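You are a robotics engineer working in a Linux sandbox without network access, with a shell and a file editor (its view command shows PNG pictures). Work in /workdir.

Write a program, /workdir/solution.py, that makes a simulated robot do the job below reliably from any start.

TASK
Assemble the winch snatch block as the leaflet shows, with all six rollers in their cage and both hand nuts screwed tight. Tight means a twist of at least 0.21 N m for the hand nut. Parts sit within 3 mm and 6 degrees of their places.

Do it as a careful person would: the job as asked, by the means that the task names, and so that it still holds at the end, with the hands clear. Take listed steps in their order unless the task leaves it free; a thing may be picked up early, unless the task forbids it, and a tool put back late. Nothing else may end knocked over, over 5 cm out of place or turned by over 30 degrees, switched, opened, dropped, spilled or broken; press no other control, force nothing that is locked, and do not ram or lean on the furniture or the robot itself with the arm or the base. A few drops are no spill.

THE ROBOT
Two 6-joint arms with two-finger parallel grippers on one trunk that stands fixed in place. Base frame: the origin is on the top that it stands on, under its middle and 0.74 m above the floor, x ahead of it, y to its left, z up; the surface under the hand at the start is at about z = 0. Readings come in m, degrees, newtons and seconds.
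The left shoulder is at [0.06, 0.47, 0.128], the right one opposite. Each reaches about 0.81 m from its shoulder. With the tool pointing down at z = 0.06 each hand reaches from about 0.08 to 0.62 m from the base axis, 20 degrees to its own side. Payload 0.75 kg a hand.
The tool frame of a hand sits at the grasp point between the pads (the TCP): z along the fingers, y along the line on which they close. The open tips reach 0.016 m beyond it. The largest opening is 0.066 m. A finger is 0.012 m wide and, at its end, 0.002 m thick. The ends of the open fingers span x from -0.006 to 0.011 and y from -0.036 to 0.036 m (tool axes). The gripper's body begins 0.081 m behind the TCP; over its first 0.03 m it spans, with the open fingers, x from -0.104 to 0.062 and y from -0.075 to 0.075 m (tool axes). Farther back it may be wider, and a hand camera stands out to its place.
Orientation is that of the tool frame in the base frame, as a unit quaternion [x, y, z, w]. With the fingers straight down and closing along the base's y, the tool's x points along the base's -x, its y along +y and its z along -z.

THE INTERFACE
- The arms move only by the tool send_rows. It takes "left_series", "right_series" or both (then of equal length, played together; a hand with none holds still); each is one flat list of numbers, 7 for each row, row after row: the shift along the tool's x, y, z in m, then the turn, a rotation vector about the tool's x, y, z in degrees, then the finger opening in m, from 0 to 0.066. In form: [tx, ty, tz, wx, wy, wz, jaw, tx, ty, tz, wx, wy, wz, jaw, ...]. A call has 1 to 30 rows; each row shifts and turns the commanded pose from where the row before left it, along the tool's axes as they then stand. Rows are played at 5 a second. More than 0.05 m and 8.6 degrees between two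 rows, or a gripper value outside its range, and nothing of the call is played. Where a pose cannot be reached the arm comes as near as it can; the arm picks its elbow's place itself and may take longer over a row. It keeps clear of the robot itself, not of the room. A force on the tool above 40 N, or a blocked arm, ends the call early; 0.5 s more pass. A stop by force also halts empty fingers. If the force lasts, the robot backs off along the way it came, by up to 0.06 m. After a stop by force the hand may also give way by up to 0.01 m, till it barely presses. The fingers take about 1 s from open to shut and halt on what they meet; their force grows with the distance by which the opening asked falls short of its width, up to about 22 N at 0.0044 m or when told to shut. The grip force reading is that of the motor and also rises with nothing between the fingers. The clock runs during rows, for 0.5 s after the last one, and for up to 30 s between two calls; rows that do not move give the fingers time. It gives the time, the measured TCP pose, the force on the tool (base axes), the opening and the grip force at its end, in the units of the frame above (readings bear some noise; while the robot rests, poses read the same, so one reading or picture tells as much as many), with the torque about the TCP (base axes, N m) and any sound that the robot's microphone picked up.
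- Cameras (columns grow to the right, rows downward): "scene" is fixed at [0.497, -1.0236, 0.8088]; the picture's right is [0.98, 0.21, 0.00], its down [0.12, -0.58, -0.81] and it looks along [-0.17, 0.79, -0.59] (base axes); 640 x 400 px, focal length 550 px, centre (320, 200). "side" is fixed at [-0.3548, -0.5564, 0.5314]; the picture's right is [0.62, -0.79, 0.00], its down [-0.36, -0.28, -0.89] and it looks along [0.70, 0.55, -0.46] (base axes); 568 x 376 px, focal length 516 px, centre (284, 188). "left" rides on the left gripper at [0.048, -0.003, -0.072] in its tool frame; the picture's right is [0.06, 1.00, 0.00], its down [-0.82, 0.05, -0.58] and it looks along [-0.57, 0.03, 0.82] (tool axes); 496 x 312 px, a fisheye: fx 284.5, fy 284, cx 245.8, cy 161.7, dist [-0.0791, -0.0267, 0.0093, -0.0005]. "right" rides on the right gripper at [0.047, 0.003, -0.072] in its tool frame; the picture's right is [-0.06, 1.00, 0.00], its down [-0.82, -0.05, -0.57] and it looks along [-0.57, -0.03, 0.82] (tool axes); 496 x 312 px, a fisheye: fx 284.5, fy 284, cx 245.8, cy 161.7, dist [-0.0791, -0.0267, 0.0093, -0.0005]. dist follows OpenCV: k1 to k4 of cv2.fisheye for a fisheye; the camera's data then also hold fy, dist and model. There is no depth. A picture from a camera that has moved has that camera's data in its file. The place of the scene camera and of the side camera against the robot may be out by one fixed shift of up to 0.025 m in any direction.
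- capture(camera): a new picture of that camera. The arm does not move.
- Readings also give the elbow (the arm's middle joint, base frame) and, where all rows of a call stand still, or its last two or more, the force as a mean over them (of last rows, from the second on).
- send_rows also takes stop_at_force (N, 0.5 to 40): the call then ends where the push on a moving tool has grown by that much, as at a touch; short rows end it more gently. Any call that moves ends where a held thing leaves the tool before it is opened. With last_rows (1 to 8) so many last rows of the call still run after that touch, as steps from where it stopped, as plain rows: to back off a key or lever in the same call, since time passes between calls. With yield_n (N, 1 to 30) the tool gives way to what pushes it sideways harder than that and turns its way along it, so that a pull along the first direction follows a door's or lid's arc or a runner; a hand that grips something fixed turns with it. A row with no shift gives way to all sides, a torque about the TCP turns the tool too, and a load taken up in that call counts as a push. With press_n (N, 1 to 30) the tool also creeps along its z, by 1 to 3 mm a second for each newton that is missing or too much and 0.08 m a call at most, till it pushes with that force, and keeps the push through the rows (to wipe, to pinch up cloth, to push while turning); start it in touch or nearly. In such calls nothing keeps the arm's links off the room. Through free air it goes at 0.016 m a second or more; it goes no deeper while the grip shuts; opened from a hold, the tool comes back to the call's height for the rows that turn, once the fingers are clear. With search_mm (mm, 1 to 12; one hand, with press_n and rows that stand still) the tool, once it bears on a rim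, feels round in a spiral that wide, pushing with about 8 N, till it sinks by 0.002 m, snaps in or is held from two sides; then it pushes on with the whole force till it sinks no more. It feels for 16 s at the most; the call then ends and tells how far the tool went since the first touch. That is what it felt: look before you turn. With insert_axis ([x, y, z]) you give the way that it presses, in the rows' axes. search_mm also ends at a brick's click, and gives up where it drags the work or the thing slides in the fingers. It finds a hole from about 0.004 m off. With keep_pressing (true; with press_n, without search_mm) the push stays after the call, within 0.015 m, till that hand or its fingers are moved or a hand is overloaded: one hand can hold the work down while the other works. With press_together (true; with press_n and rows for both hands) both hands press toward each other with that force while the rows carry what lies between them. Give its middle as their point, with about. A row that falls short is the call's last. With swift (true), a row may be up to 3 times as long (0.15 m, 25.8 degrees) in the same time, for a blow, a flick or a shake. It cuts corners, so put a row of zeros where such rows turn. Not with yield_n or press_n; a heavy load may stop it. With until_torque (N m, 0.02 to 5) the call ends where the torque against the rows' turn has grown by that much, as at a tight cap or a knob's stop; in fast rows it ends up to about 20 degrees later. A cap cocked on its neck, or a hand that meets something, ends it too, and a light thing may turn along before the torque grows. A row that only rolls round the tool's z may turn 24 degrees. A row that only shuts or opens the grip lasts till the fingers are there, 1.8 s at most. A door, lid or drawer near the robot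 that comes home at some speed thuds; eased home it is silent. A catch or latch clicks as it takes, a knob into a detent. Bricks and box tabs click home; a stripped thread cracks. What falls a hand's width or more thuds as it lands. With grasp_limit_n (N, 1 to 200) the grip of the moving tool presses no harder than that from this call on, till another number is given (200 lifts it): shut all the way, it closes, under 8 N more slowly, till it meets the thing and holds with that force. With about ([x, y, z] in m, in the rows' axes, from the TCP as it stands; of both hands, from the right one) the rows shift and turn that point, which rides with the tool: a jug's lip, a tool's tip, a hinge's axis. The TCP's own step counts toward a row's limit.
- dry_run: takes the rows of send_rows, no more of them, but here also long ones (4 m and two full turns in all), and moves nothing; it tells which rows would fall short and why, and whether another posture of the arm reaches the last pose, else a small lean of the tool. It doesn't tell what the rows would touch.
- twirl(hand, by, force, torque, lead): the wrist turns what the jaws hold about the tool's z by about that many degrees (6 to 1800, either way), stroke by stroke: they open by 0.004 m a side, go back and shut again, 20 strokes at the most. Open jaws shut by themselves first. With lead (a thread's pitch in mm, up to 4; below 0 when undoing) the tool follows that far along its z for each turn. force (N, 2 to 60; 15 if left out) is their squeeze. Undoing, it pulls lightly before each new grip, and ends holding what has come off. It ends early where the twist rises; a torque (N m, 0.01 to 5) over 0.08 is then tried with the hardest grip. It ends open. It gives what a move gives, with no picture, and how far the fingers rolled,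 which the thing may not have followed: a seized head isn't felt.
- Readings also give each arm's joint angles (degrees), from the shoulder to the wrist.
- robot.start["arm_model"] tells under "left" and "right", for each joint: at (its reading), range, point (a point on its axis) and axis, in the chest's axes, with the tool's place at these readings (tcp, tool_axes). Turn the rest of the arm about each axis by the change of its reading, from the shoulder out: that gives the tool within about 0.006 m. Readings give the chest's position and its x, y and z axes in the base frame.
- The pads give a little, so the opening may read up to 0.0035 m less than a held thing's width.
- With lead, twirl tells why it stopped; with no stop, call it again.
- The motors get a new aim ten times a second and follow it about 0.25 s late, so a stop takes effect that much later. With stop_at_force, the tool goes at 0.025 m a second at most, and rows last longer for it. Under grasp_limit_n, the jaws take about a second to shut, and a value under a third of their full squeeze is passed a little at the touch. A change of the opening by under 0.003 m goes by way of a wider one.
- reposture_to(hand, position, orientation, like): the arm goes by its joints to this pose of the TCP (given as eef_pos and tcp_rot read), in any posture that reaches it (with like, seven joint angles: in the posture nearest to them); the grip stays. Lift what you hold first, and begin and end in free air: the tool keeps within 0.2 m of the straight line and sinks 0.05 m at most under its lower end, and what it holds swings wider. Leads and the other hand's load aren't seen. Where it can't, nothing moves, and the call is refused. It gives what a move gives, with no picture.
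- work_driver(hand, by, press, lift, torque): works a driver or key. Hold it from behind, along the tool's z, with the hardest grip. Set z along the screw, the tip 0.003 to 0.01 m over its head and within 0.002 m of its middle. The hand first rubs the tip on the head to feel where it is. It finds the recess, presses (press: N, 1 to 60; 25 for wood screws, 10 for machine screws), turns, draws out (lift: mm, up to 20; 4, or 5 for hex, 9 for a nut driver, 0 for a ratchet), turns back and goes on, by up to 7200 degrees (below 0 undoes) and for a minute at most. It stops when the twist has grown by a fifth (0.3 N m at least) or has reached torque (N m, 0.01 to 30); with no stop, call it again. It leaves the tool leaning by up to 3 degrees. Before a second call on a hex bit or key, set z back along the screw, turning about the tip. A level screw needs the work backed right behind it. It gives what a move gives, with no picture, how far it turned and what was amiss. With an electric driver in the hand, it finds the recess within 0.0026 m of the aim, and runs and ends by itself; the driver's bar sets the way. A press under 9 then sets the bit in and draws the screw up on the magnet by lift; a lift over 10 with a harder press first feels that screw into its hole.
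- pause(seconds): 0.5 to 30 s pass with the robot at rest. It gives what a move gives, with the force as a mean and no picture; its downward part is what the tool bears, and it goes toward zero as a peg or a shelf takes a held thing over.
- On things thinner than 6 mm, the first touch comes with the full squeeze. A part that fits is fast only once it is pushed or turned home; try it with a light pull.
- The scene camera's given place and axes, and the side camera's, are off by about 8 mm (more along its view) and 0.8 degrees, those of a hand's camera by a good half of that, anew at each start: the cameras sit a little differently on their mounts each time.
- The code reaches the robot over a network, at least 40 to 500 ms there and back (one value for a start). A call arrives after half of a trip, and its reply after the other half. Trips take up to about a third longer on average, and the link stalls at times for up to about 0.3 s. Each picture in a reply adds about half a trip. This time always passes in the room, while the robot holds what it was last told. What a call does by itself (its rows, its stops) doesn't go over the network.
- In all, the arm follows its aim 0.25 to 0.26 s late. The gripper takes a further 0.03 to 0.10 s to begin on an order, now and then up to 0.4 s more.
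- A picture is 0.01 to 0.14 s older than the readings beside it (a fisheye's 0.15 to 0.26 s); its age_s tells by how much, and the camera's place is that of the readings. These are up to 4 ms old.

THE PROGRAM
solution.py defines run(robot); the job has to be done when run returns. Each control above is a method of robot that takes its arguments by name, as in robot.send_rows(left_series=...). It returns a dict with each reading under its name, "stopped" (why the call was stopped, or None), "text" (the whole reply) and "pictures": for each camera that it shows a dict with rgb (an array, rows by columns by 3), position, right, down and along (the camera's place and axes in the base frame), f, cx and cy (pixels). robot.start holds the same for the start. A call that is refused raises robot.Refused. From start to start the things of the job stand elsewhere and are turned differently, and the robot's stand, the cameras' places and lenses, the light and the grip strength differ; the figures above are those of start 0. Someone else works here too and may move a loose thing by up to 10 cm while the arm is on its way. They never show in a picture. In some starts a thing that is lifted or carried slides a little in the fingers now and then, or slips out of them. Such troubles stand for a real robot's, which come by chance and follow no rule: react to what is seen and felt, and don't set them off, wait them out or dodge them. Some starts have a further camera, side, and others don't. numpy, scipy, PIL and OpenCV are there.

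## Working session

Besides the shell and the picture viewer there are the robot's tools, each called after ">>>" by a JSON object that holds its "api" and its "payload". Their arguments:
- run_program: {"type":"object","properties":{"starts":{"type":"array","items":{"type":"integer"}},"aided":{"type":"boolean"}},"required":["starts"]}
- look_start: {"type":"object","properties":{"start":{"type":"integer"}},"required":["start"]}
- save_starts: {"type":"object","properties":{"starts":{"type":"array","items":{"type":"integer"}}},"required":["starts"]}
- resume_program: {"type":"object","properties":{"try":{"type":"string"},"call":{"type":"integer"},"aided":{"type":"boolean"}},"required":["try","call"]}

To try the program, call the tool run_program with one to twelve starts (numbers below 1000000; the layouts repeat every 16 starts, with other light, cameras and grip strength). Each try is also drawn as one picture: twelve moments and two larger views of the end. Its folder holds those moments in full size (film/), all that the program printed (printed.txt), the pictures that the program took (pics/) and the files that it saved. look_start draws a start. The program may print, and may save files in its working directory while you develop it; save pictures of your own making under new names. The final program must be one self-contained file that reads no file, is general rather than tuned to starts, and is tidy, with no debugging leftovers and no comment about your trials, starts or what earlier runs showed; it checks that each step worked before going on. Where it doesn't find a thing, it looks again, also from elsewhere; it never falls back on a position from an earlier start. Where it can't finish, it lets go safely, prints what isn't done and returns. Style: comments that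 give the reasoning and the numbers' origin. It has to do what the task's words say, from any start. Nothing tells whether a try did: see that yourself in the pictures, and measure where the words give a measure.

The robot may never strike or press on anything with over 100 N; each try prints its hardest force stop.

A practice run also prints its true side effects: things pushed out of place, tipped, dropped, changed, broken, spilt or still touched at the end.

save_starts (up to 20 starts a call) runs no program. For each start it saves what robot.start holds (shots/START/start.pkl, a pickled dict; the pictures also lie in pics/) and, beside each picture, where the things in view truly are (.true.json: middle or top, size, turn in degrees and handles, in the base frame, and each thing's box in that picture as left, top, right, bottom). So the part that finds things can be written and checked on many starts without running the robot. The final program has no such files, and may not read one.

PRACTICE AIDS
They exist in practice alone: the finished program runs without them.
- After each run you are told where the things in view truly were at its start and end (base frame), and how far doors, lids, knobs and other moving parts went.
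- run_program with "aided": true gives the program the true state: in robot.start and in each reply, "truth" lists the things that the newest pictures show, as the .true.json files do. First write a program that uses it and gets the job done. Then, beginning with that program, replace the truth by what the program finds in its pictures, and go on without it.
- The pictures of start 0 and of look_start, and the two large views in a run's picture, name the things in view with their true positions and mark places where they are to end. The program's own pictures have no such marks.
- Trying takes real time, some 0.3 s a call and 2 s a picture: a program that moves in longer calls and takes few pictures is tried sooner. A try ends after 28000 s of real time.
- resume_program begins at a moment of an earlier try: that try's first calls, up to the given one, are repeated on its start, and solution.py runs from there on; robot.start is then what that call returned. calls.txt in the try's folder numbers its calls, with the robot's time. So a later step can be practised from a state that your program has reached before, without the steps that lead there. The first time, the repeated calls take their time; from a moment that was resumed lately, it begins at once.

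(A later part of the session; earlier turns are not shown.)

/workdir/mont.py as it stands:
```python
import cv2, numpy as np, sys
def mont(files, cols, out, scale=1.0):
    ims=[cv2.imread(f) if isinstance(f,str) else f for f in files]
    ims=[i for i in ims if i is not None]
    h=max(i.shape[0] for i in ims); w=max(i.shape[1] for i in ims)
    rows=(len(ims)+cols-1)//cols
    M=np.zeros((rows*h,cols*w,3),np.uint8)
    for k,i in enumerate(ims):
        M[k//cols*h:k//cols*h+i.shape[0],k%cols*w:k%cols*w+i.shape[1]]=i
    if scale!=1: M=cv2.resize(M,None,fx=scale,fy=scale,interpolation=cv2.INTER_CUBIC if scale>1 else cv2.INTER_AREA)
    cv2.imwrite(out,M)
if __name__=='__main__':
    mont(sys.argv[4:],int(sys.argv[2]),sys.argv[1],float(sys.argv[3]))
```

View /workdir/v/a.png

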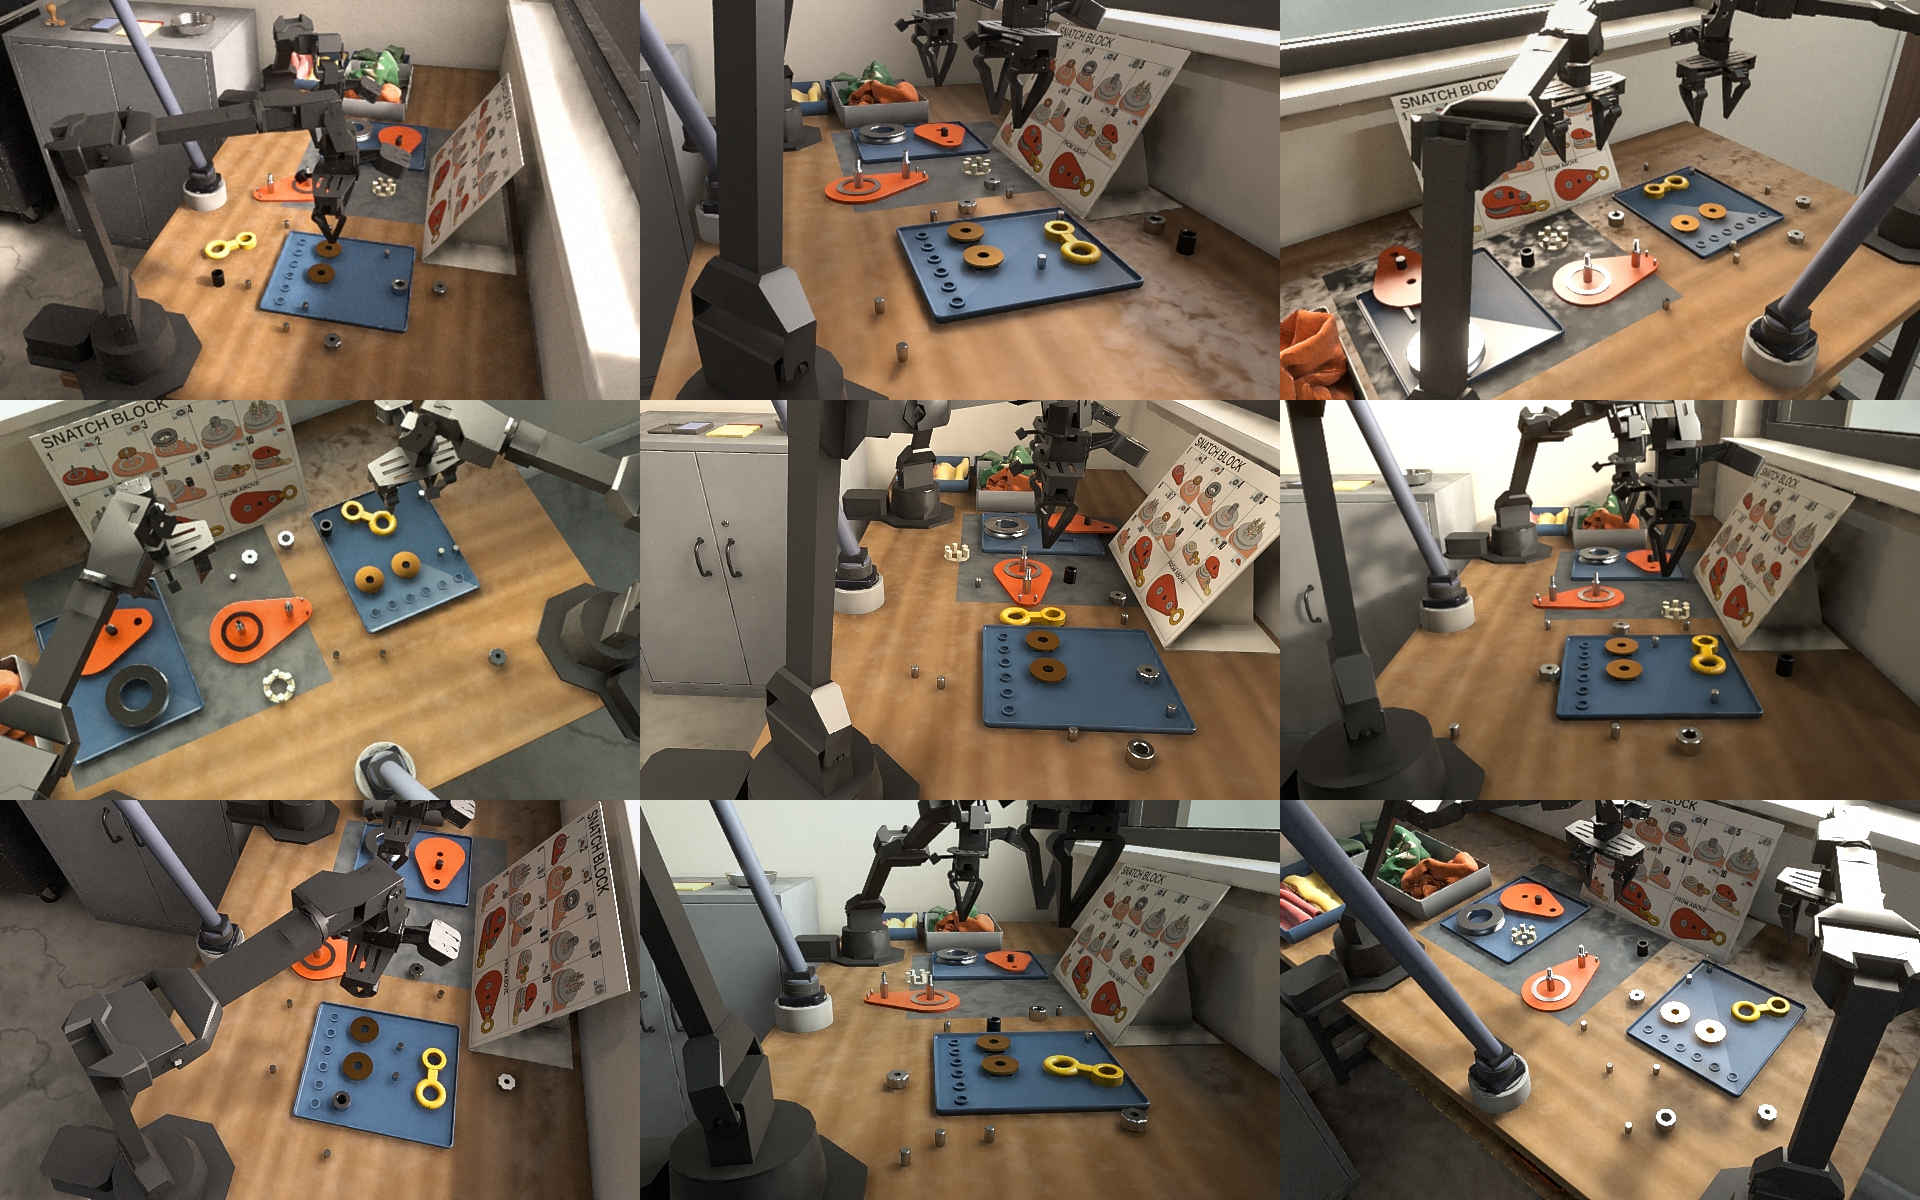

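View /workdir/v/d.png

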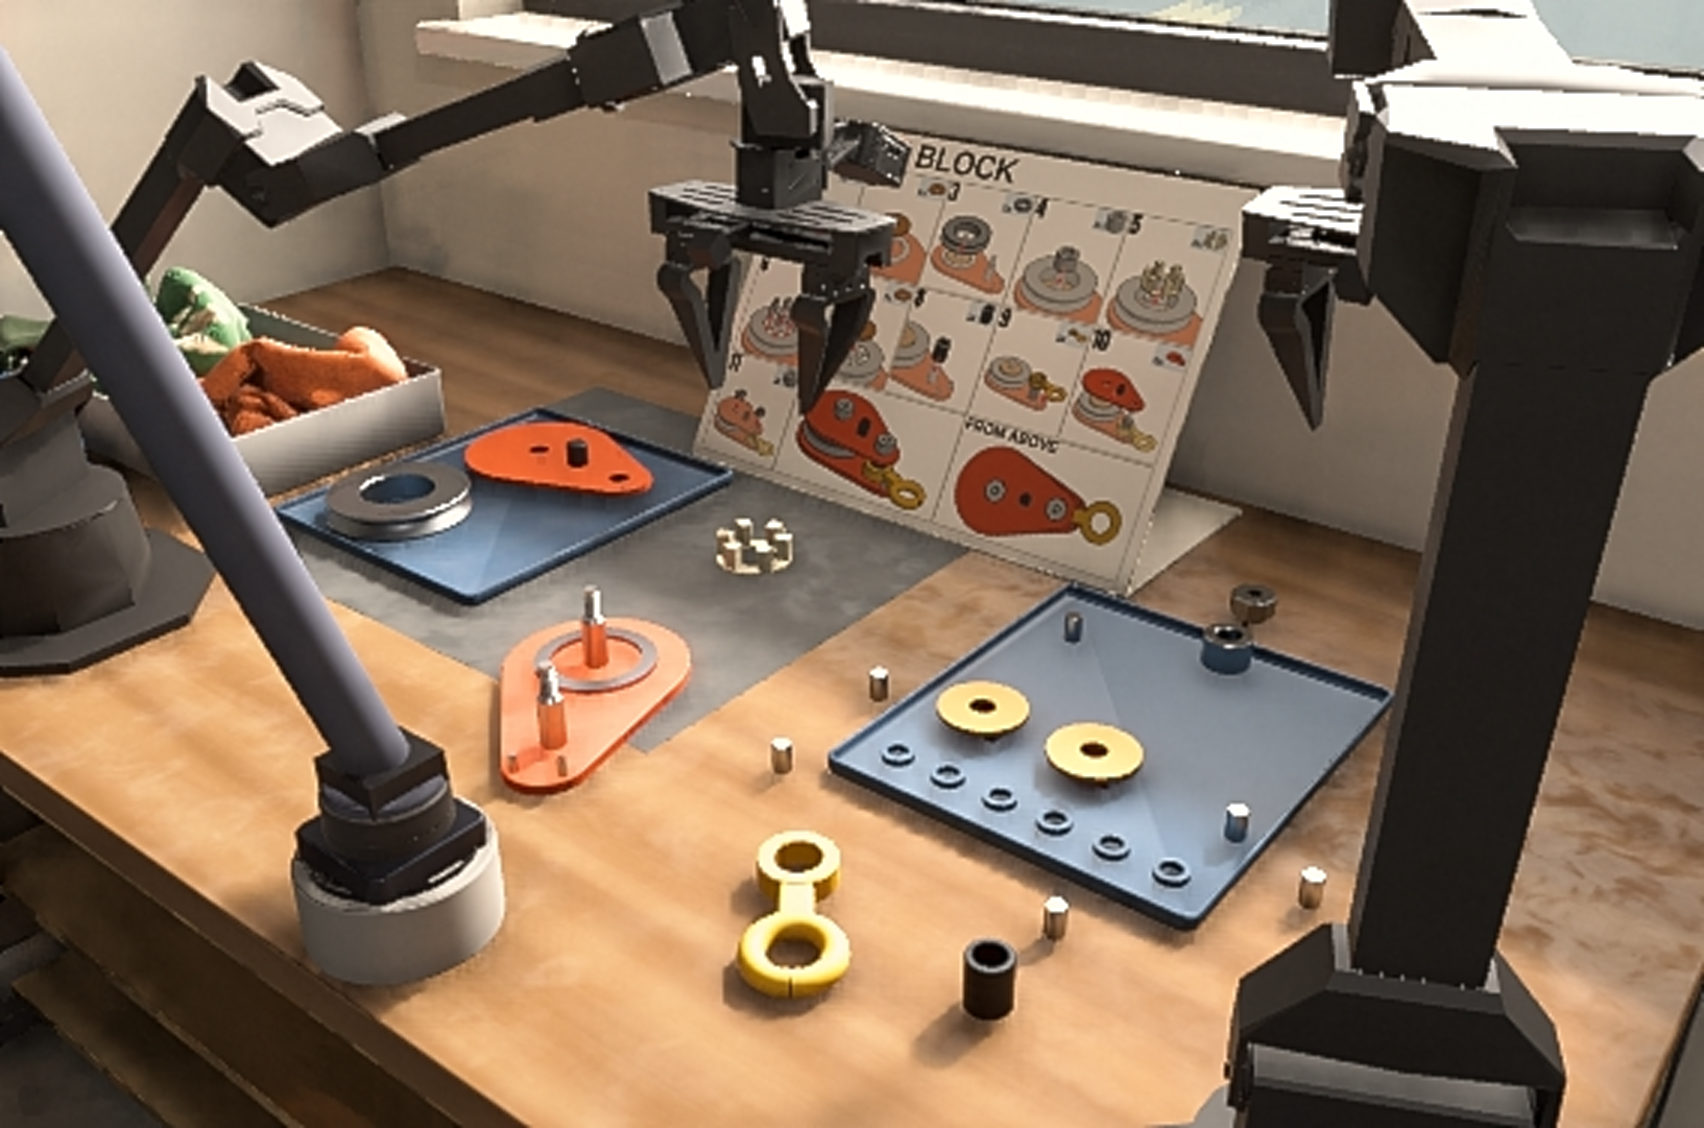

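View /workdir/v/b.png

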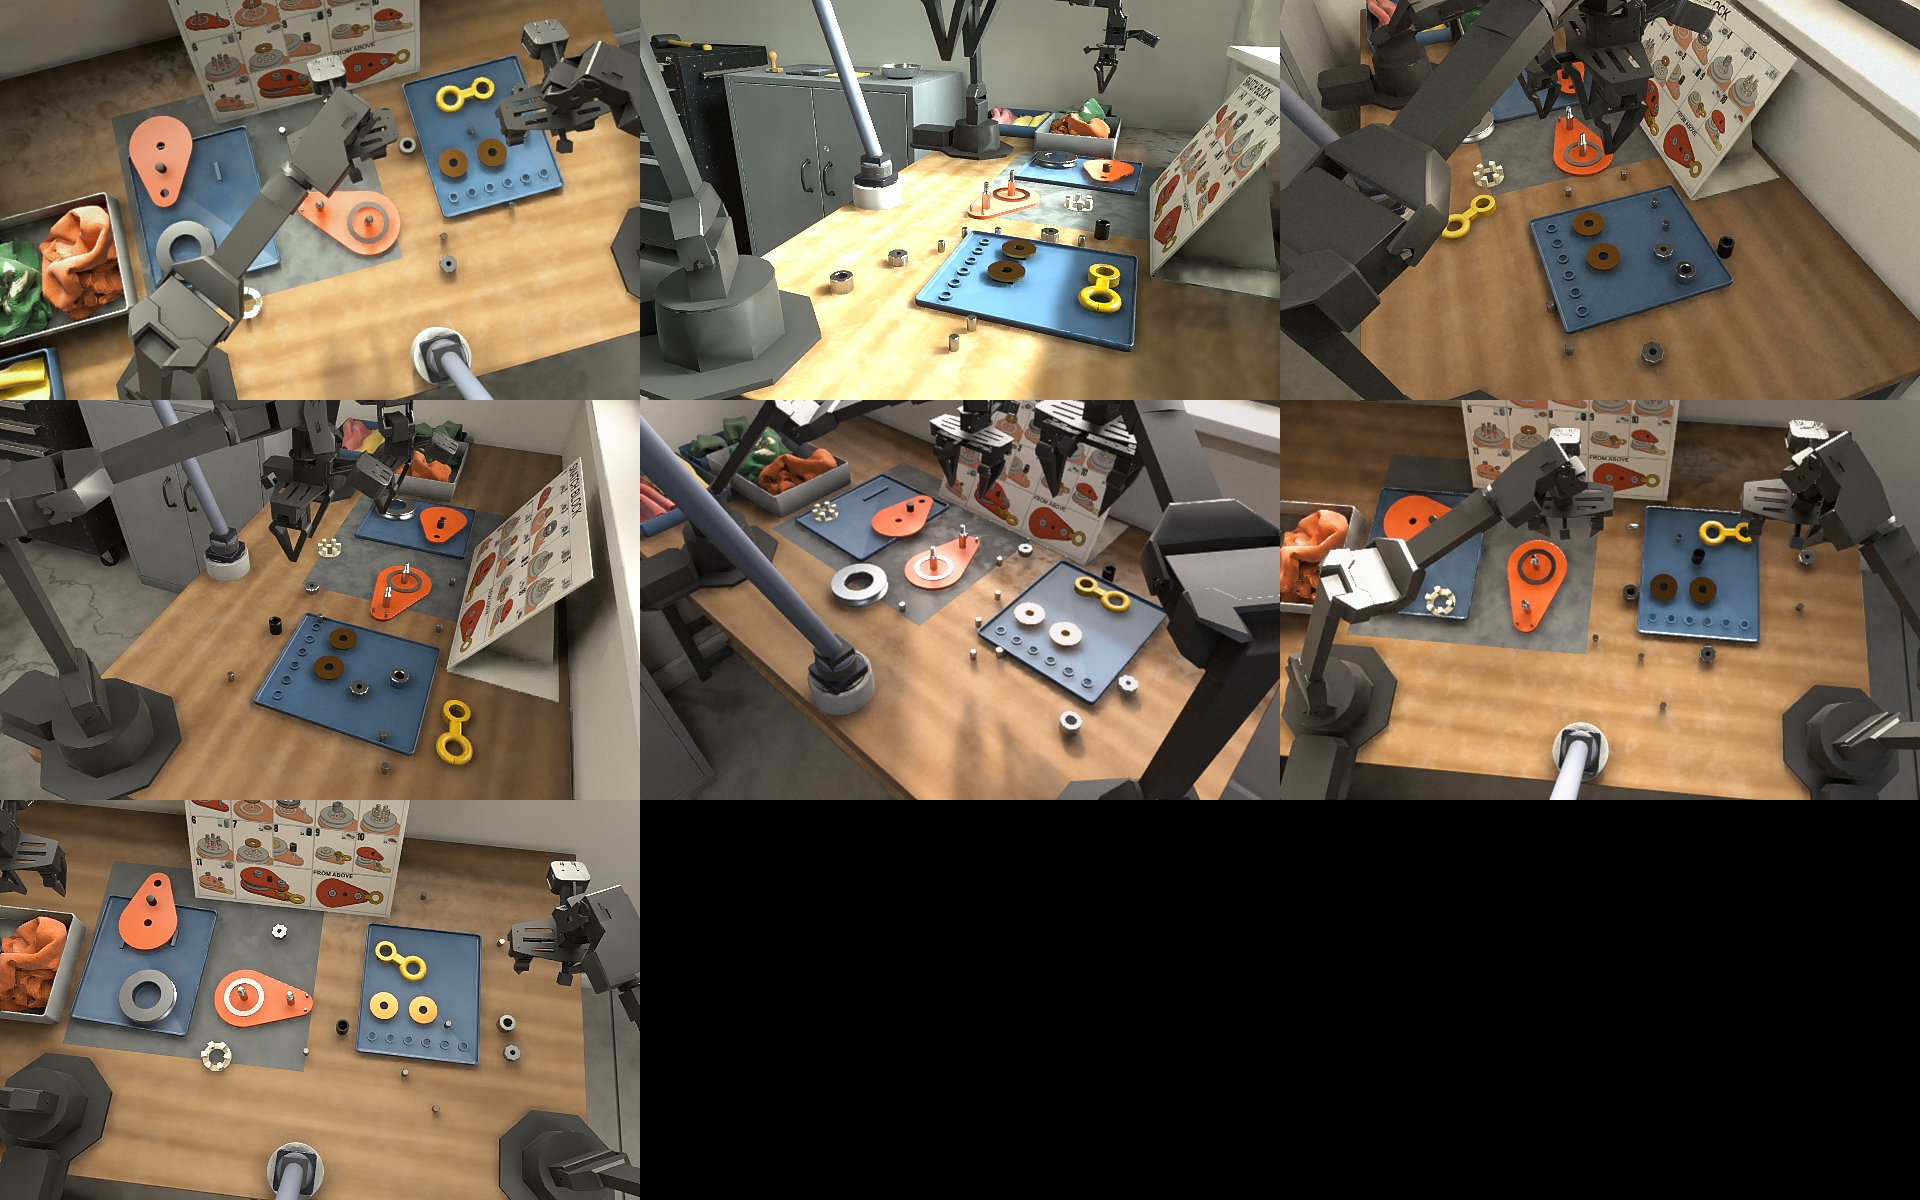

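```bash
cd /workdir; python3 - <<'E'
import pickle, numpy as np
np.set_printoptions(precision=3,suppress=True)
for s in range(16):
    d=pickle.load(open(f'shots/{s}/start.pkl','rb'))
    P=d['pictures']
    print(s,d['left_eef_pos'],d['right_eef_pos'],d['chest position'],d['chest axes'][0],d['arm_model']['left']['point'][1],d['arm_model']['right']['point'][1],{c:(p['rgb'].shape[:2],p['f']) for c,p in P.items()},P['scene']['position'])
E
python3 mont.py v/e.png 4 1 shots/{0,1,2,3,4,5,6,7}/pics/000_left.png shots/{0,1,2,3}/pics/000_right.png
```

```text
0 [0.2899, -0.0013, 0.2127] [0.3825, -0.3336, 0.2429] [-0.0001, -0.0001, 0.1281] [1.0, 0.0004, 0.0] [0.06, 0.47, 0.0] [0.06, -0.47, 0.0] {'scene': ((400, 640), 549.5), 'right': ((312, 496), 284.5), 'left': ((312, 496), 284.5), 'side': ((376, 568), 516.5)} [ 0.497 -1.024  0.809]
1 [0.3431, 0.0887, 0.2139] [0.3661, -0.2022, 0.2149] [0.0001, -0.0001, 0.1279] [1.0, 0.0004, 0.0] [0.06, 0.47, 0.0] [0.06, -0.47, 0.0] {'scene': ((400, 640), 535.2), 'right': ((312, 496), 284.5), 'left': ((312, 496), 284.5), 'side': ((376, 568), 516.5)} [ 0.116 -0.809  0.393]
2 [0.334, 0.1186, 0.2537] [0.3169, -0.1594, 0.2469] [-0.0002, -0.0001, 0.1278] [1.0, 0.0004, 0.0] [0.06, 0.47, 0.0] [0.06, -0.47, 0.0] {'scene': ((400, 640), 549.5), 'right': ((312, 496), 284.5), 'left': ((312, 496), 284.5), 'side': ((376, 568), 496.3)} [-0.299  0.541  0.618]
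3 [0.3744, 0.1867, 0.2138] [0.3667, -0.2011, 0.2143] [0.0, 0.0001, 0.128] [1.0, 0.0004, 0.0] [0.06, 0.47, 0.0] [0.06, -0.47, 0.0] {'scene': ((400, 640), 549.5), 'right': ((312, 496), 284.5), 'left': ((312, 496), 284.5), 'side': ((376, 568), 498.1)} [-0.012  0.105  0.991]
4 [0.3416, 0.093, 0.2126] [0.3215, -0.1486, 0.2142] [-0.0002, 0.0, 0.1279] [1.0, 0.0, 0.0] [0.06, 0.47, 0.0] [0.06, -0.47, 0.0] {'scene': ((400, 640), 507.5), 'right': ((312, 496), 284.5), 'left': ((312, 496), 284.5), 'side': ((376, 568), 465.5)} [ 0.23  -0.822  0.49 ]
5 [0.3506, 0.0515, 0.2137] [0.3768, -0.2797, 0.2156] [-0.0, 0.0001, 0.1281] [1.0, 0.0, 0.0] [0.06, 0.47, 0.0] [0.06, -0.47, 0.0] {'scene': ((400, 640), 483.2), 'right': ((312, 496), 284.5), 'left': ((312, 496), 284.5), 'side': ((376, 568), 516.5)} [ 0.289 -0.843  0.414]
6 [0.3305, 0.1288, 0.2148] [0.3229, -0.146, 0.2147] [0.0001, -0.0001, 0.1281] [1.0, 0.0004, 0.0] [0.06, 0.47, 0.0] [0.06, -0.47, 0.0] {'scene': ((400, 640), 459.3), 'right': ((312, 496), 284.5), 'left': ((312, 496), 284.5), 'side': ((376, 568), 490.8)} [ 0.346 -0.547  0.825]
7 [0.2895, -0.0092, 0.2121] [0.3419, -0.4398, 0.29] [0.0, 0.0003, 0.1279] [1.0, 0.0004, 0.0] [0.06, 0.47, 0.0] [0.06, -0.47, 0.0] {'scene': ((400, 640), 495.4), 'right': ((312, 496), 284.5), 'left': ((312, 496), 284.5), 'side': ((376, 568), 516.5)} [ 0.233 -0.878  0.371]
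8 [0.3488, 0.0636, 0.2134] [0.4335, -0.3128, 0.2152] [-0.0001, 0.0001, 0.1281] [1.0, 0.0, 0.0] [0.06, 0.47, 0.0] [0.06, -0.47, 0.0] {'scene': ((400, 640), 530.7), 'right': ((312, 496), 284.5), 'left': ((312, 496), 284.5), 'side': ((376, 568), 457.8)} [-0.32  -0.495  0.755]
9 [0.3425, 0.0896, 0.2133] [0.3001, -0.1882, 0.2471] [-0.0002, 0.0001, 0.128] [1.0, 0.0, 0.0] [0.06, 0.47, 0.0] [0.06, -0.47, 0.0] {'scene': ((400, 640), 538.5), 'right': ((312, 496), 284.5), 'left': ((312, 496), 284.5), 'side': ((376, 568), 516.5)} [0.119 0.17  1.033]
10 [0.3959, 0.4696, 0.2042] [0.2921, -0.2999, 0.3359] [0.0, -0.0, 0.128] [1.0, 0.0, 0.0] [0.06, 0.47, 0.0] [0.06, -0.47, 0.0] {'scene': ((400, 640), 482.5), 'right': ((312, 496), 284.5), 'left': ((312, 496), 284.5), 'side': ((376, 568), 341.5)} [ 0.479 -0.803  0.379]
11 [0.2895, -0.0092, 0.2121] [0.3098, -0.2817, 0.3367] [-0.0001, -0.0, 0.1281] [1.0, 0.0004, 0.0] [0.06, 0.47, 0.0] [0.06, -0.47, 0.0] {'scene': ((400, 640), 500.9), 'right': ((312, 496), 284.5), 'left': ((312, 496), 284.5), 'side': ((376, 568), 516.5)} [ 0.161 -0.701  0.683]
12 [0.3452, 0.0808, 0.2138] [0.2882, -0.2059, 0.2784] [0.0, -0.0003, 0.1281] [1.0, 0.0, 0.0] [0.06, 0.47, 0.0] [0.06, -0.47, 0.0] {'scene': ((400, 640), 451.1), 'right': ((312, 496), 284.5), 'left': ((312, 496), 284.5), 'side': ((376, 568), 516.5)} [ 0.51  -0.726  0.662]
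13 [0.3529, 0.0336, 0.213] [0.272, -0.2276, 0.3318] [0.0001, 0.0, 0.128] [1.0, 0.0, 0.0] [0.06, 0.47, 0.0] [0.06, -0.47, 0.0] {'scene': ((400, 640), 511.5), 'right': ((312, 496), 284.5), 'left': ((312, 496), 284.5), 'side': ((376, 568), 470.0)} [-0.247 -0.504  0.702]
14 [0.3513, 0.0474, 0.2132] [0.3145, -0.276, 0.3078] [0.0002, 0.0, 0.128] [1.0, 0.0, 0.0] [0.06, 0.47, 0.0] [0.06, -0.47, 0.0] {'scene': ((400, 640), 540.5), 'right': ((312, 496), 284.5), 'left': ((312, 496), 284.5), 'side': ((376, 568), 478.4)} [-0.049 -0.069  1.066]
15 [0.3964, 0.4707, 0.2427] [0.3459, -0.3525, 0.2484] [-0.0001, -0.0001, 0.1279] [1.0, 0.0, 0.0] [0.06, 0.47, 0.0] [0.06, -0.47, 0.0] {'scene': ((400, 640), 520.3), 'right': ((312, 496), 284.5), 'left': ((312, 496), 284.5), 'side': ((376, 568), 437.1)} [ 0.003 -0.031  1.018]
```

View /workdir/v/e.png

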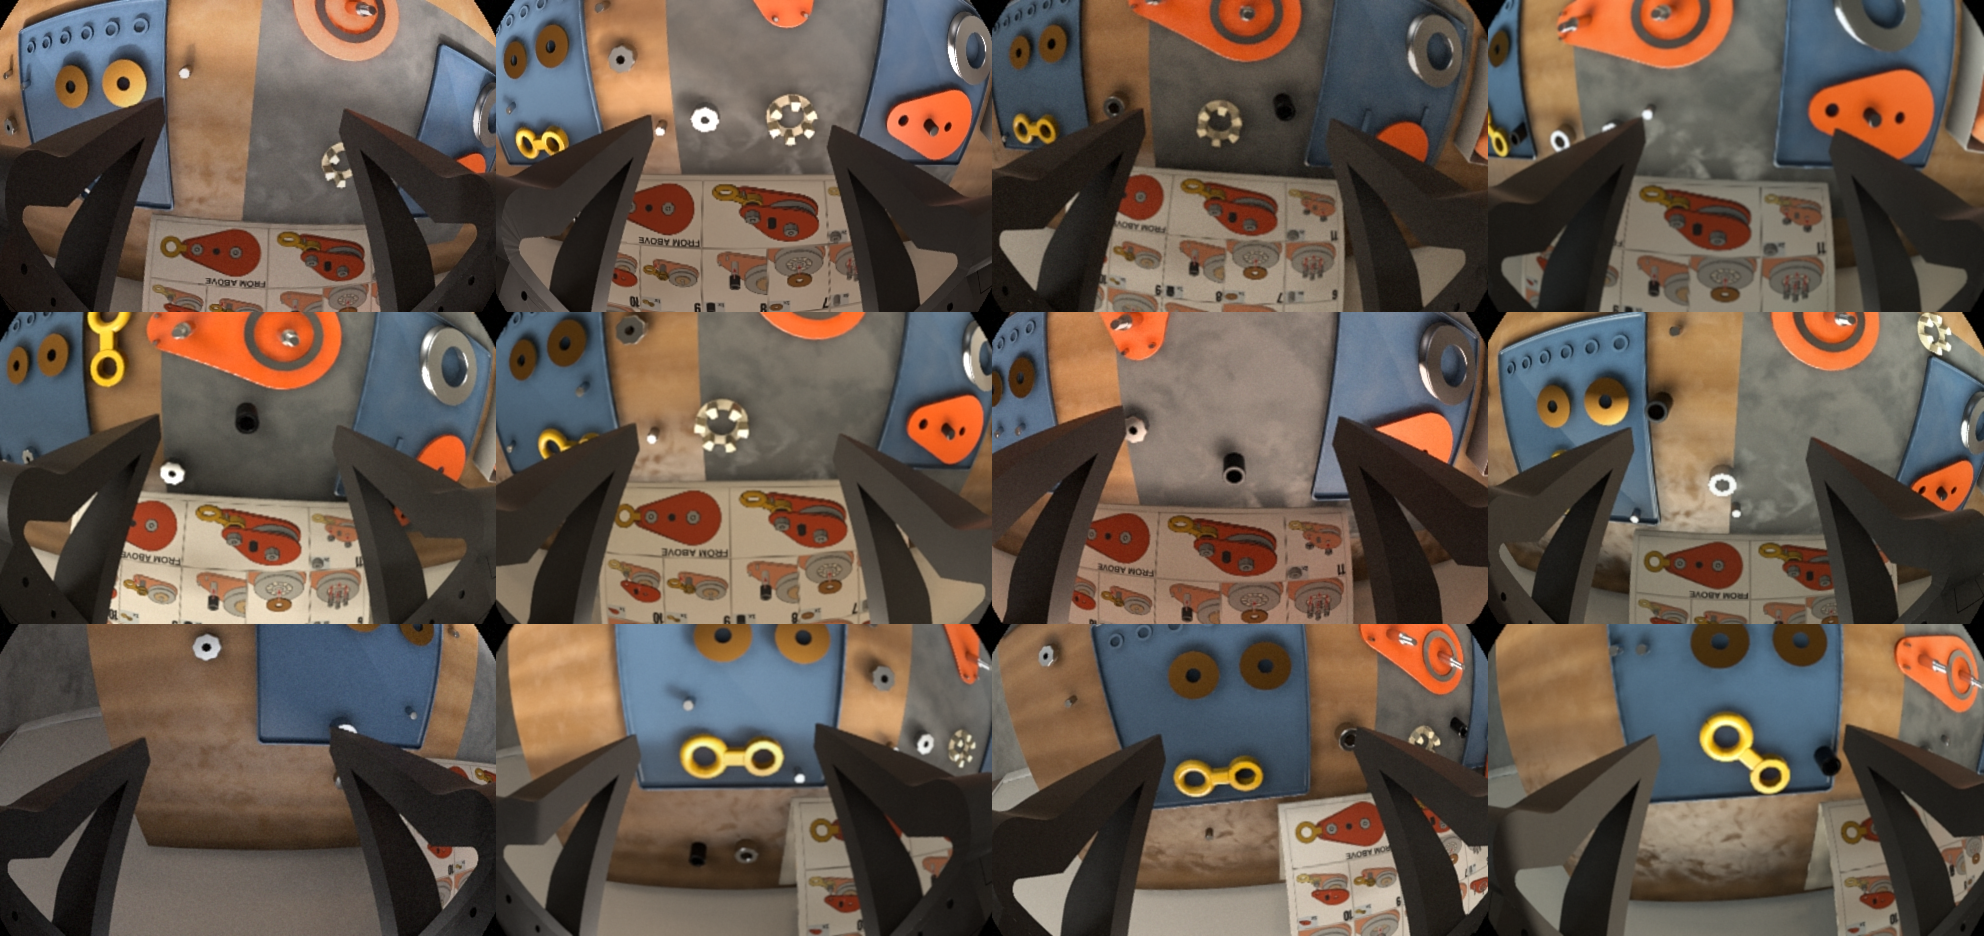

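```bash
cd /workdir; mkdir -p dev; cat > dev/base0.py <<'E'
import numpy as np, time, pickle, os, sys
from scipy.spatial.transform import Rotation as Rot
np.set_printoptions(precision=4,suppress=True,linewidth=200)
DOWN=np.diag([-1.,1,-1])
def Rz(a): return Rot.from_euler('z',a,degrees=True).as_matrix()
def Ry(a): return Rot.from_euler('y',a,degrees=True).as_matrix()
def Rx(a): return Rot.from_euler('x',a,degrees=True).as_matrix()
class Arm:
    def __init__(s,robot,h):
        s.r=robot; s.h=h; s.last=robot.start; s.p,s.R=s.pose(); s.jaw=s.last[h+'_opening']; s.log=[]
    def pose(s,d=None):
        d=d or s.last
        return np.array(d[s.h+'_eef_pos']),Rot.from_quat(d[s.h+'_tcp_rot']).as_matrix()
    def rows(s,p,R,jaw,step=0.03,astep=8):
        rv=Rot.from_matrix(s.R.T@R).as_rotvec()
        n=int(max(1,np.ceil(np.linalg.norm(p-s.p)/step),np.ceil(np.degrees(np.linalg.norm(rv))/astep)))
        out=[];Rc=s.R
        for i in range(n):
            out.append(list(Rc.T@(p-s.p)/n)+list(np.degrees(rv)/n)+[jaw]); Rc=Rc@Rot.from_rotvec(rv/n).as_matrix()
        return out
    def go(s,p,R=None,jaw=None,step=0.03,still=0,**k):
        p=np.array(p,float); R=s.R if R is None else R; jaw=s.jaw if jaw is None else jaw
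        rows=s.rows(p,R,jaw,step)+[[0]*6+[jaw]]*still
        for i in range(0,len(rows),30):
            s.last=s.r.send_rows(**{s.h+'_series':[float(x) for r in rows[i:i+30] for x in r]},**k)
            if s.last['stopped']: print('STOP',s.last['stopped']); break
        s.p,s.R,s.jaw=p,R,jaw
        return s.last
    def err(s):
        p,R=s.pose(); return (p-s.p)*1000,np.degrees(Rot.from_matrix(R@s.R.T).as_rotvec())
    def pic(s):
        d=s.r.capture(camera=s.h); s.log.append((s.last,d)); return d
E
cat dev/base0.py > solution.py; cat >> solution.py <<'E'
def run(robot):
    print(os.getcwd(), os.listdir('.'), os.cpu_count())
    print([k for k in robot.start])
    L=Arm(robot,'left'); R=Arm(robot,'right')
    t=time.time()
    d=L.go(L.p); print(time.time()-t, d['text'], list(d), list(d['pictures']))
    for i in range(3):
        L.go(L.p); print(L.err(), L.last['clock'])
    t=time.time()
    d=L.pic(); print(time.time()-t,d['text'],list(d)); print(d.get('truth'))
    print(robot.dry_run(left_series=[0,0,0.1,0,0,0,0.066,-0.5,0,0,0,0,0,0.066]))
    for x,z in ((0.50,0.11),(0.545,0.17),(0.59,0.23)):
        for y in (0.17,0.05,-0.05):
            d=L.go([x-0.03,y,z],Ry(-25)@DOWN,still=2); print(x,y,z,L.err(),d['clock'],d['left_joint angles'],d['left_wrist_force'])
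            L.pic()
    print(d['text'])
    pickle.dump(L.log,open('log.pkl','wb'))
E
```

```text
(no output)
```

>>> {"api": "run_program", "payload": {"starts": [0], "aided": true}}

```text
start 0: the program ran to its end; ended at 23 s after 24 calls; force stops 0; side effects: none; picture: runs/002_start0/film.png
truly, at the start (base frame, m): lower cheek middle [0.198, 0.082, 0.031], turned -149.0 degrees; thrust washer middle [0.333, -0.133, 0.014], turned -90.0 degrees; thrust washer middle [0.333, -0.211, 0.014], turned -90.0 degrees; inner race middle [0.492, -0.219, 0.015], turned 173.0 degrees; rope sheave middle [0.303, 0.397, 0.015], turned -90.0 degrees; roller cage middle [0.421, 0.131, 0.01], turned 149.0 degrees; steel roller middle [0.456, -0.124, 0.014], turned -21.0 degrees; steel roller middle [0.321, -0.062, 0.01], turned -143.0 degrees; steel roller middle [0.322, -0.307, 0.014], turned 67.0 degrees; steel roller middle [0.196, -0.268, 0.01], turned -83.0 degrees; steel roller middle [0.222, -0.065, 0.01], turned -144.0 degrees; steel roller middle [0.299, -0.36, 0.01], turned -139.0 degrees; spacer bush middle [0.134, -0.269, 0.015], turned -171.0 degrees; anchor eye middle [0.12, -0.16, 0.008], turned -143.0 degrees; upper cheek middle [0.437, 0.354, 0.024], turned -90.0 degrees; hand nut middle [0.57, -0.202, 0.009], turned 167.0 degrees
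truly, at the end (base frame, m): lower cheek middle [0.198, 0.082, 0.031], turned -149.0 degrees; thrust washer middle [0.333, -0.133, 0.014], turned -90.0 degrees; thrust washer middle [0.333, -0.211, 0.014], turned -90.0 degrees; inner race middle [0.492, -0.219, 0.015], turned 173.0 degrees; rope sheave middle [0.303, 0.397, 0.015], turned -90.0 degrees; roller cage middle [0.421, 0.131, 0.01], turned 149.0 degrees; steel roller middle [0.456, -0.124, 0.014], turned -21.0 degrees; steel roller middle [0.321, -0.062, 0.01], turned -143.0 degrees; steel roller middle [0.322, -0.307, 0.014], turned 67.0 degrees; steel roller middle [0.196, -0.268, 0.01], turned -83.0 degrees; steel roller middle [0.222, -0.065, 0.01], turned -144.0 degrees; steel roller middle [0.299, -0.36, 0.01], turned -139.0 degrees; spacer bush middle [0.134, -0.269, 0.015], turned -171.0 degrees; anchor eye middle [0.12, -0.16, 0.008], turned -143.0 degrees; upper cheek middle [0.437, 0.354, 0.024], turned -90.0 degrees; hand nut middle [0.57, -0.202, 0.009], turned 167.0 degrees
tre': [0.437, 0.354, 0.024], 'size': [0.182, 0.122, 0.024], 'yaw': -90.0, 'tilt': 0, 'foot_top_z': [0.012, 0.036]}, {'name': 'hand nut', 'centre': [0.57, -0.202, 0.009], 'size': [0.032, 0.032, 0.018], 'yaw': 167.0, 'tilt': 0, 'foot_top_z': [0.0, 0.018]}], 'pictures': {}}
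0.5 0.17 0.11 (array([ -0.6,  -1.8, -11.3]), array([ 0.1367,  1.4587, -0.0871])) 6.4 [42.5, 21.5, 0.0, 88.7, -19.7, 53.7, 51.9] [9.9, -9.8, -1.1]
0.5 0.05 0.11 (array([-1.6,  0.8,  4.1]), array([-0.671 ,  0.1784, -0.1488])) 8.7 [52.0, 37.6, 0.0, 58.8, -20.3, 68.5, 56.9] [-11.0, 14.5, -2.7]
0.5 -0.05 0.11 (array([ 0. , 36.9,  4.8]), array([-0.4725,  0.0419,  0.0127])) 10.2 [55.9, 59.9, 0.0, 16.8, -20.2, 88.4, 53.9] [-6.3, 9.8, -1.2]
0.545 0.17 0.17 (array([  0.5,  33.6, -12.8]), array([ 0.1367,  1.4587, -0.0871])) 13.1 [35.3, 21.3, 0.0, 77.4, -15.1, 62.7, 39.9] [12.4, -9.9, 1.6]
0.545 0.05 0.17 (array([ 0.1, 37.6,  3.2]), array([-0.6463,  0.2903, -0.2606])) 15.3 [45.6, 38.4, 0.0, 46.2, -17.2, 77.7, 46.5] [-12.6, 14.4, -5.7]
0.545 -0.05 0.17 (array([-0.8, 96.2,  3.3]), array([-0.6959,  0.2903, -0.0369])) 16.7 [48.6, 55.2, 0.0, 14.5, -17.8, 92.9, 45.1] [-4.0, 6.4, 0.5]
0.59 0.17 0.23 (array([  0.8,  94.4, -15.5]), array([-0.2237,  1.8185, -0.0496])) 19.8 [25.9, 22.5, 0.0, 64.4, -10.2, 72.3, 27.1] [14.2, -7.3, 3.7]
0.59 0.05 0.23 (array([-1.1, 98.4,  2.8]), array([-0.7584,  0.4023, -0.2855])) 22.0 [37.5, 40.4, 0.0, 30.8, -14.0, 88.4, 35.2] [-16.6, 13.3, -8.4]
0.59 -0.05 0.23 (array([ -1.7, 181.6,   2.5]), array([-0.9198,  0.4023, -0.0865])) 23.1 [38.9, 48.9, 0.0, 14.6, -14.5, 96.2, 34.8] [-5.9, 5.2, -1.0]
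clock: 23.1
left_eef_pos: [0.5583, 0.1316, 0.2325]
left_tcp_rot: [-0.001, 0.977, -0.008, 0.213]
left_wrist_force: [-5.9, 5.2, -1.0]
left_torque: [-0.14, -0.08, -0.05]
left_opening: 0.066
left_grip_force: 0.1
left_joint angles: [38.9, 48.9, 0.0, 14.6, -14.5, 96.2, 34.8]
left_elbow: [0.266, 0.3028, 0.2799]
left hand out of reach, approached as far as the arm can: row 1 (row 1: the arm is stretched; short by 0.009 m and 0.0 degrees)
right_eef_pos: [0.3823, -0.3334, 0.2433]
right_tcp_rot: [-0.002, 1.0, -0.003, -0.005]
right_wrist_force: [-0.3, -0.1, 0.2]
right_torque: [0.06, -0.03, 0.03]
right_opening: 0.066
right_grip_force: 0.1
right_joint angles: [23.0, -1.3, 0.0, 88.7, 0.0, 93.3, 22.7]
right_elbow: [0.1089, -0.4491, 0.4289]
left joints allow a turn about the tool's z of: [210.0, -140.0]
chest position: [-0.0001, -0.0001, 0.1281]
chest axes: [[1.0, 0.0, 0.0], [0.0, 1.0, 0.0], [0.0, 0.0, 1.0]]
```

```bash
cd /workdir; ls runs/* runs/002_start0/*/; cut -c1-900 runs/002_start0/printed.txt | head -60; cat runs/002_start0/calls.txt | cut -c1-200 | head; python3 - <<'E'
import cv2,glob
from mont import mont
fs=sorted(glob.glob('runs/002_start0/pics/*left.png'))
print(fs)
mont([cv2.imread(f)[::-1,::-1] for f in fs[-9:]],3,'v/a.png',1.3)
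E
```

```text
runs/002_start0:
calls.txt
film
film.png
log.pkl
pics
printed.txt
solution.py

runs/002_start0/film/:
00_0s.png
01_0s.png
02_6s.png
03_6s.png
04_6s.png
05_13s.png
06_13s.png
07_20s.png
08_20s.png
09_20s.png
10_23s.png
11_23s.png

runs/002_start0/pics/:
000_left.json
000_left.png
000_right.json
000_right.png
000_scene.json
000_scene.png
000_side.json
000_side.png
005_left.json
005_left.png
009_left.json
009_left.png
011_left.json
011_left.png
013_left.json
013_left.png
016_left.json
016_left.png
018_left.json
018_left.png
020_left.json
020_left.png
023_left.json
023_left.png
025_left.json
025_left.png
027_left.json
027_left.png
/workdir/runs/002_start0 ['.link', 'solution.py', 'printed.txt', 'pics'] 2
['stopped', 'text', 'clock', 'left_eef_pos', 'left_tcp_rot', 'left_wrist_force', 'left_torque', 'left_opening', 'left_grip_force', 'left_joint angles', 'left_elbow', 'right_eef_pos', 'right_tcp_rot', 'right_wrist_force', 'right_torque', 'right_opening', 'right_grip_force', 'right_joint angles', 'right_elbow', 'chest position', 'chest axes', 'truth', 'pictures', 'arm_model']
0.47525477409362793 clock: 0.8
left_eef_pos: [0.2902, -0.0017, 0.2118]
left_tcp_rot: [0.001, 1.0, 0.007, -0.004]
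left_wrist_force: [5.3, -10.5, 5.5]
left_mean force: [4.43, -8.97, 4.98]
left_torque: [0.19, 0.15, 0.02]
left_opening: 0.066
left_grip_force: 0.1
left_joint angles: [64.0, 42.3, 0.0, 27.9, 0.1, 110.7, 63.9]
left_elbow: [0.168, 0.2491, 0.31]
right_eef_pos: [0.3824, -0.3339, 0.243]
right_tcp_rot: [-0.002, 1.0, -0.002, -0.005]
right_wrist_force: [-1.3, -2.3, -0.7]
right_mean force: [-0.23, -0.92, -0.71]
right_torque: [0.11, -0.06, 0.02]
right_opening: 0.066
right_grip_force: 0.2
right_joint angles: [22.9, -1.3, 0.0, 88.8, 0.0, 93.2, 22.7]
right_elbow: [0.1082, -0.4502, 0.429]
left joints allow a turn about the tool's z of: [230.0, -110.0]
chest position: [-0.0001, -0.0001, 0.1281]
chest axes: [[1.0, 0.0, 0.0], [0.0, 1.0, 0.0], [0.0, 0.0, 1.0]] ['stopped', 'text', 'clock', 'left_eef_pos', 'left_tcp_rot', 'left_wrist_force', 'left_mean force', 'left_torque', 'left_opening', 'left_grip_force', 'left_joint angles', 'left_elbow', 'right_eef_pos', 'right_tcp_rot', 'right_wrist_force', 'right_mean force', 'right_torque', 'right_opening', 'right_grip_force', 'right_joint angles', 'right_elbow', "left joints allow a turn about the tool's z of", 'chest position', 'chest axes', 'truth', 'pictures'] []
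(array([ 0.3, -0.3, -1. ]), array([-0.0005,  0.0008, -0.1146])) 1.6
(array([ 0.3, -0.3, -1.1]), array([-0.0005,  0.0008, -0.1146])) 2.5
(array([ 0.3, -0.3, -1.2]), array([-0.0005,  0.0008, -0.1146])) 3.3
0.9251306056976318 taken ['stopped', 'text', 'taken', 'truth', 'pictures']
[{'name': 'lower cheek', 'centre': [0.198, 0.082, 0.031], 'size': [0.2, 0.122, 0.063], 'yaw': -149.0, 'tilt': 0, 'foot_top_z': [0.0, 0.063]}, {'name': 'thrust washer', 'centre': [0.333, -0.133, 0.014], 'size': [0.056, 0.056, 0.004], 'yaw': -90.0, 'tilt': 0, 'foot_top_z': [0.012, 0.016]}, {'name': 'thrust washer', 'centre': [0.333, -0.211, 0.014], 'size': [0.056, 0.056, 0.004], 'yaw': -90.0, 'tilt': 0, 'foot_top_z': [0.012, 0.016]}, {'name': 'inner race', 'centre': [0.492, -0.219, 0.015], 'size': [0.032, 0.032, 0.022], 'yaw': 173.0, 'tilt': 0, 'foot_top_z': [0.004, 0.026]}, {'name': 'rope sheave', 'centre': [0.303, 0.397, 0.015], 'size': [0.11, 0.11, 0.021], 'yaw': -90.0, 'tilt': 0, 'foot_top_z': [0.004, 0.025]}, {'name': 'roller cage', 'centre': [0.421, 0.131, 0.01], 'size': [0.056, 0.056, 0.02], 'yaw': 149.0, 'tilt': 0, 'foot_top_z': [0.0, 0.02]}, {'name': 'steel roller', 'centre': [0.4
{'stopped': None, 'text': 'left hand would fall short: row 2 (row 2: the arm is stretched; short by 0.401 m and 0.0 degrees; no clear posture reaches the last pose from here)', 'left hand would fall short': 'row 2 (row 2: the arm is stretched; short by 0.401 m and 0.0 degrees; no clear posture reaches the last pose from here)', 'truth': [{'name': 'lower cheek', 'centre': [0.198, 0.082, 0.031], 'size': [0.2, 0.122, 0.063], 'yaw': -149.0, 'tilt': 0, 'foot_top_z': [0.0, 0.063]}, {'name': 'thrust washer', 'centre': [0.333, -0.133, 0.014], 'size': [0.056, 0.056, 0.004], 'yaw': -90.0, 'tilt': 0, 'foot_top_z': [0.012, 0.016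]}, {'name': 'thrust washer', 'centre': [0.333, -0.211, 0.014], 'size': [0.056, 0.056, 0.004], 'yaw': -90.0, 'tilt': 0, 'foot_top_z': [0.012, 0.016]}, {'name': 'inner race', 'centre': [0.492, -0.219, 0.015], 'size': [0.032, 0.032, 0.022], 'yaw': 173.0, 'tilt': 0, 'foot_top_z'
0.5 0.17 0.11 (array([ -0.6,  -1.8, -11.3]), array([ 0.1367,  1.4587, -0.0871])) 6.4 [42.5, 21.5, 0.0, 88.7, -19.7, 53.7, 51.9] [9.9, -9.8, -1.1]
0.5 0.05 0.11 (array([-1.6,  0.8,  4.1]), array([-0.671 ,  0.1784, -0.1488])) 8.7 [52.0, 37.6, 0.0, 58.8, -20.3, 68.5, 56.9] [-11.0, 14.5, -2.7]
0.5 -0.05 0.11 (array([ 0. , 36.9,  4.8]), array([-0.4725,  0.0419,  0.0127])) 10.2 [55.9, 59.9, 0.0, 16.8, -20.2, 88.4, 53.9] [-6.3, 9.8, -1.2]
0.545 0.17 0.17 (array([  0.5,  33.6, -12.8]), array([ 0.1367,  1.4587, -0.0871])) 13.1 [35.3, 21.3, 0.0, 77.4, -15.1, 62.7, 39.9] [12.4, -9.9, 1.6]
0.545 0.05 0.17 (array([ 0.1, 37.6,  3.2]), array([-0.6463,  0.2903, -0.2606])) 15.3 [45.6, 38.4, 0.0, 46.2, -17.2, 77.7, 46.5] [-12.6, 14.4, -5.7]
0.545 -0.05 0.17 (array([-0.8, 96.2,  3.3]), array([-0.6959,  0.2903, -0.0369])) 16.7 [48.6, 55.2, 0.0, 14.5, -17.8, 92.9, 45.1] [-4.0, 6.4, 0.5]
0.59 0.17 0.23 (array([  0.8,  94.4, -15.5]), array([-0.2237,  1.8185, -0.0496])) 19.8 [25.9, 22.5, 0.0, 64.4, -10.2, 72.3, 27.1] [14.2, -7.3, 3.7]
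0.59 0.05 0.23 (array([-1.1, 98.4,  2.8]), array([-0.7584,  0.4023, -0.2855])) 22.0 [37.5, 40.4, 0.0, 30.8, -14.0, 88.4, 35.2] [-16.6, 13.3, -8.4]
0.59 -0.05 0.23 (array([ -1.7, 181.6,   2.5]), array([-0.9198,  0.4023, -0.0865])) 23.1 [38.9, 48.9, 0.0, 14.6, -14.5, 96.2, 34.8] [-5.9, 5.2, -1.0]
clock: 23.1
left_eef_pos: [0.5583, 0.1316, 0.2325]
left_tcp_rot: [-0.001, 0.977, -0.008, 0.213]
left_wrist_force: [-5.9, 5.2, -1.0]
left_torque: [-0.14, -0.08, -0.05]
left_opening: 0.066
left_grip_force: 0.1
left_joint angles: [38.9, 48.9, 0.0, 14.6, -14.5, 96.2, 34.8]
left_elbow: [0.266, 0.3028, 0.2799]
left hand out of reach, approached as far as the arm can: row 1 (row 1: the arm is stretched; short by 0.009 m and 0.0 degrees)
right_eef_pos: [0.3823, -0.3334, 0.2433]
right_tcp_rot: [-0.002, 1.0, -0.003, -0.005]
right_wrist_force: [-0.3, -0.1, 0.2]
right_torque: [0.06, -0.03, 0.03]
right_opening: 0.066
right_grip_force: 0.1
right_joint angles: [23.0, -1.3, 0.0, 88.7, 0.0, 93.3, 22.7]
right_elbow: [0.1089, -0.4491, 0.4289]
left joints allow a turn about the tool's z of: [210.0, -140.0]
chest position: [-0.0001, -0.0001, 0.1281]
chest axes: [[1.0, 0.0, 0.0], [0.0, 1.0, 0.0], [0.0, 0.0, 1.0]]
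1 0.8 s send_rows
2 1.6 s send_rows
3 2.5 s send_rows
4 3.3 s send_rows
5 3.4 s capture
6 3.6 s dry_run
7 6.4 s send_rows
8 6.6 s capture
9 8.7 s send_rows
10 8.8 s capture
['runs/002_start0/pics/000_left.png', 'runs/002_start0/pics/005_left.png', 'runs/002_start0/pics/009_left.png', 'runs/002_start0/pics/011_left.png', 'runs/002_start0/pics/013_left.png', 'runs/002_start0/pics/016_left.png', 'runs/002_start0/pics/018_left.png', 'runs/002_start0/pics/020_left.png', 'runs/002_start0/pics/023_left.png', 'runs/002_start0/pics/025_left.png', 'runs/002_start0/pics/027_left.png']
```

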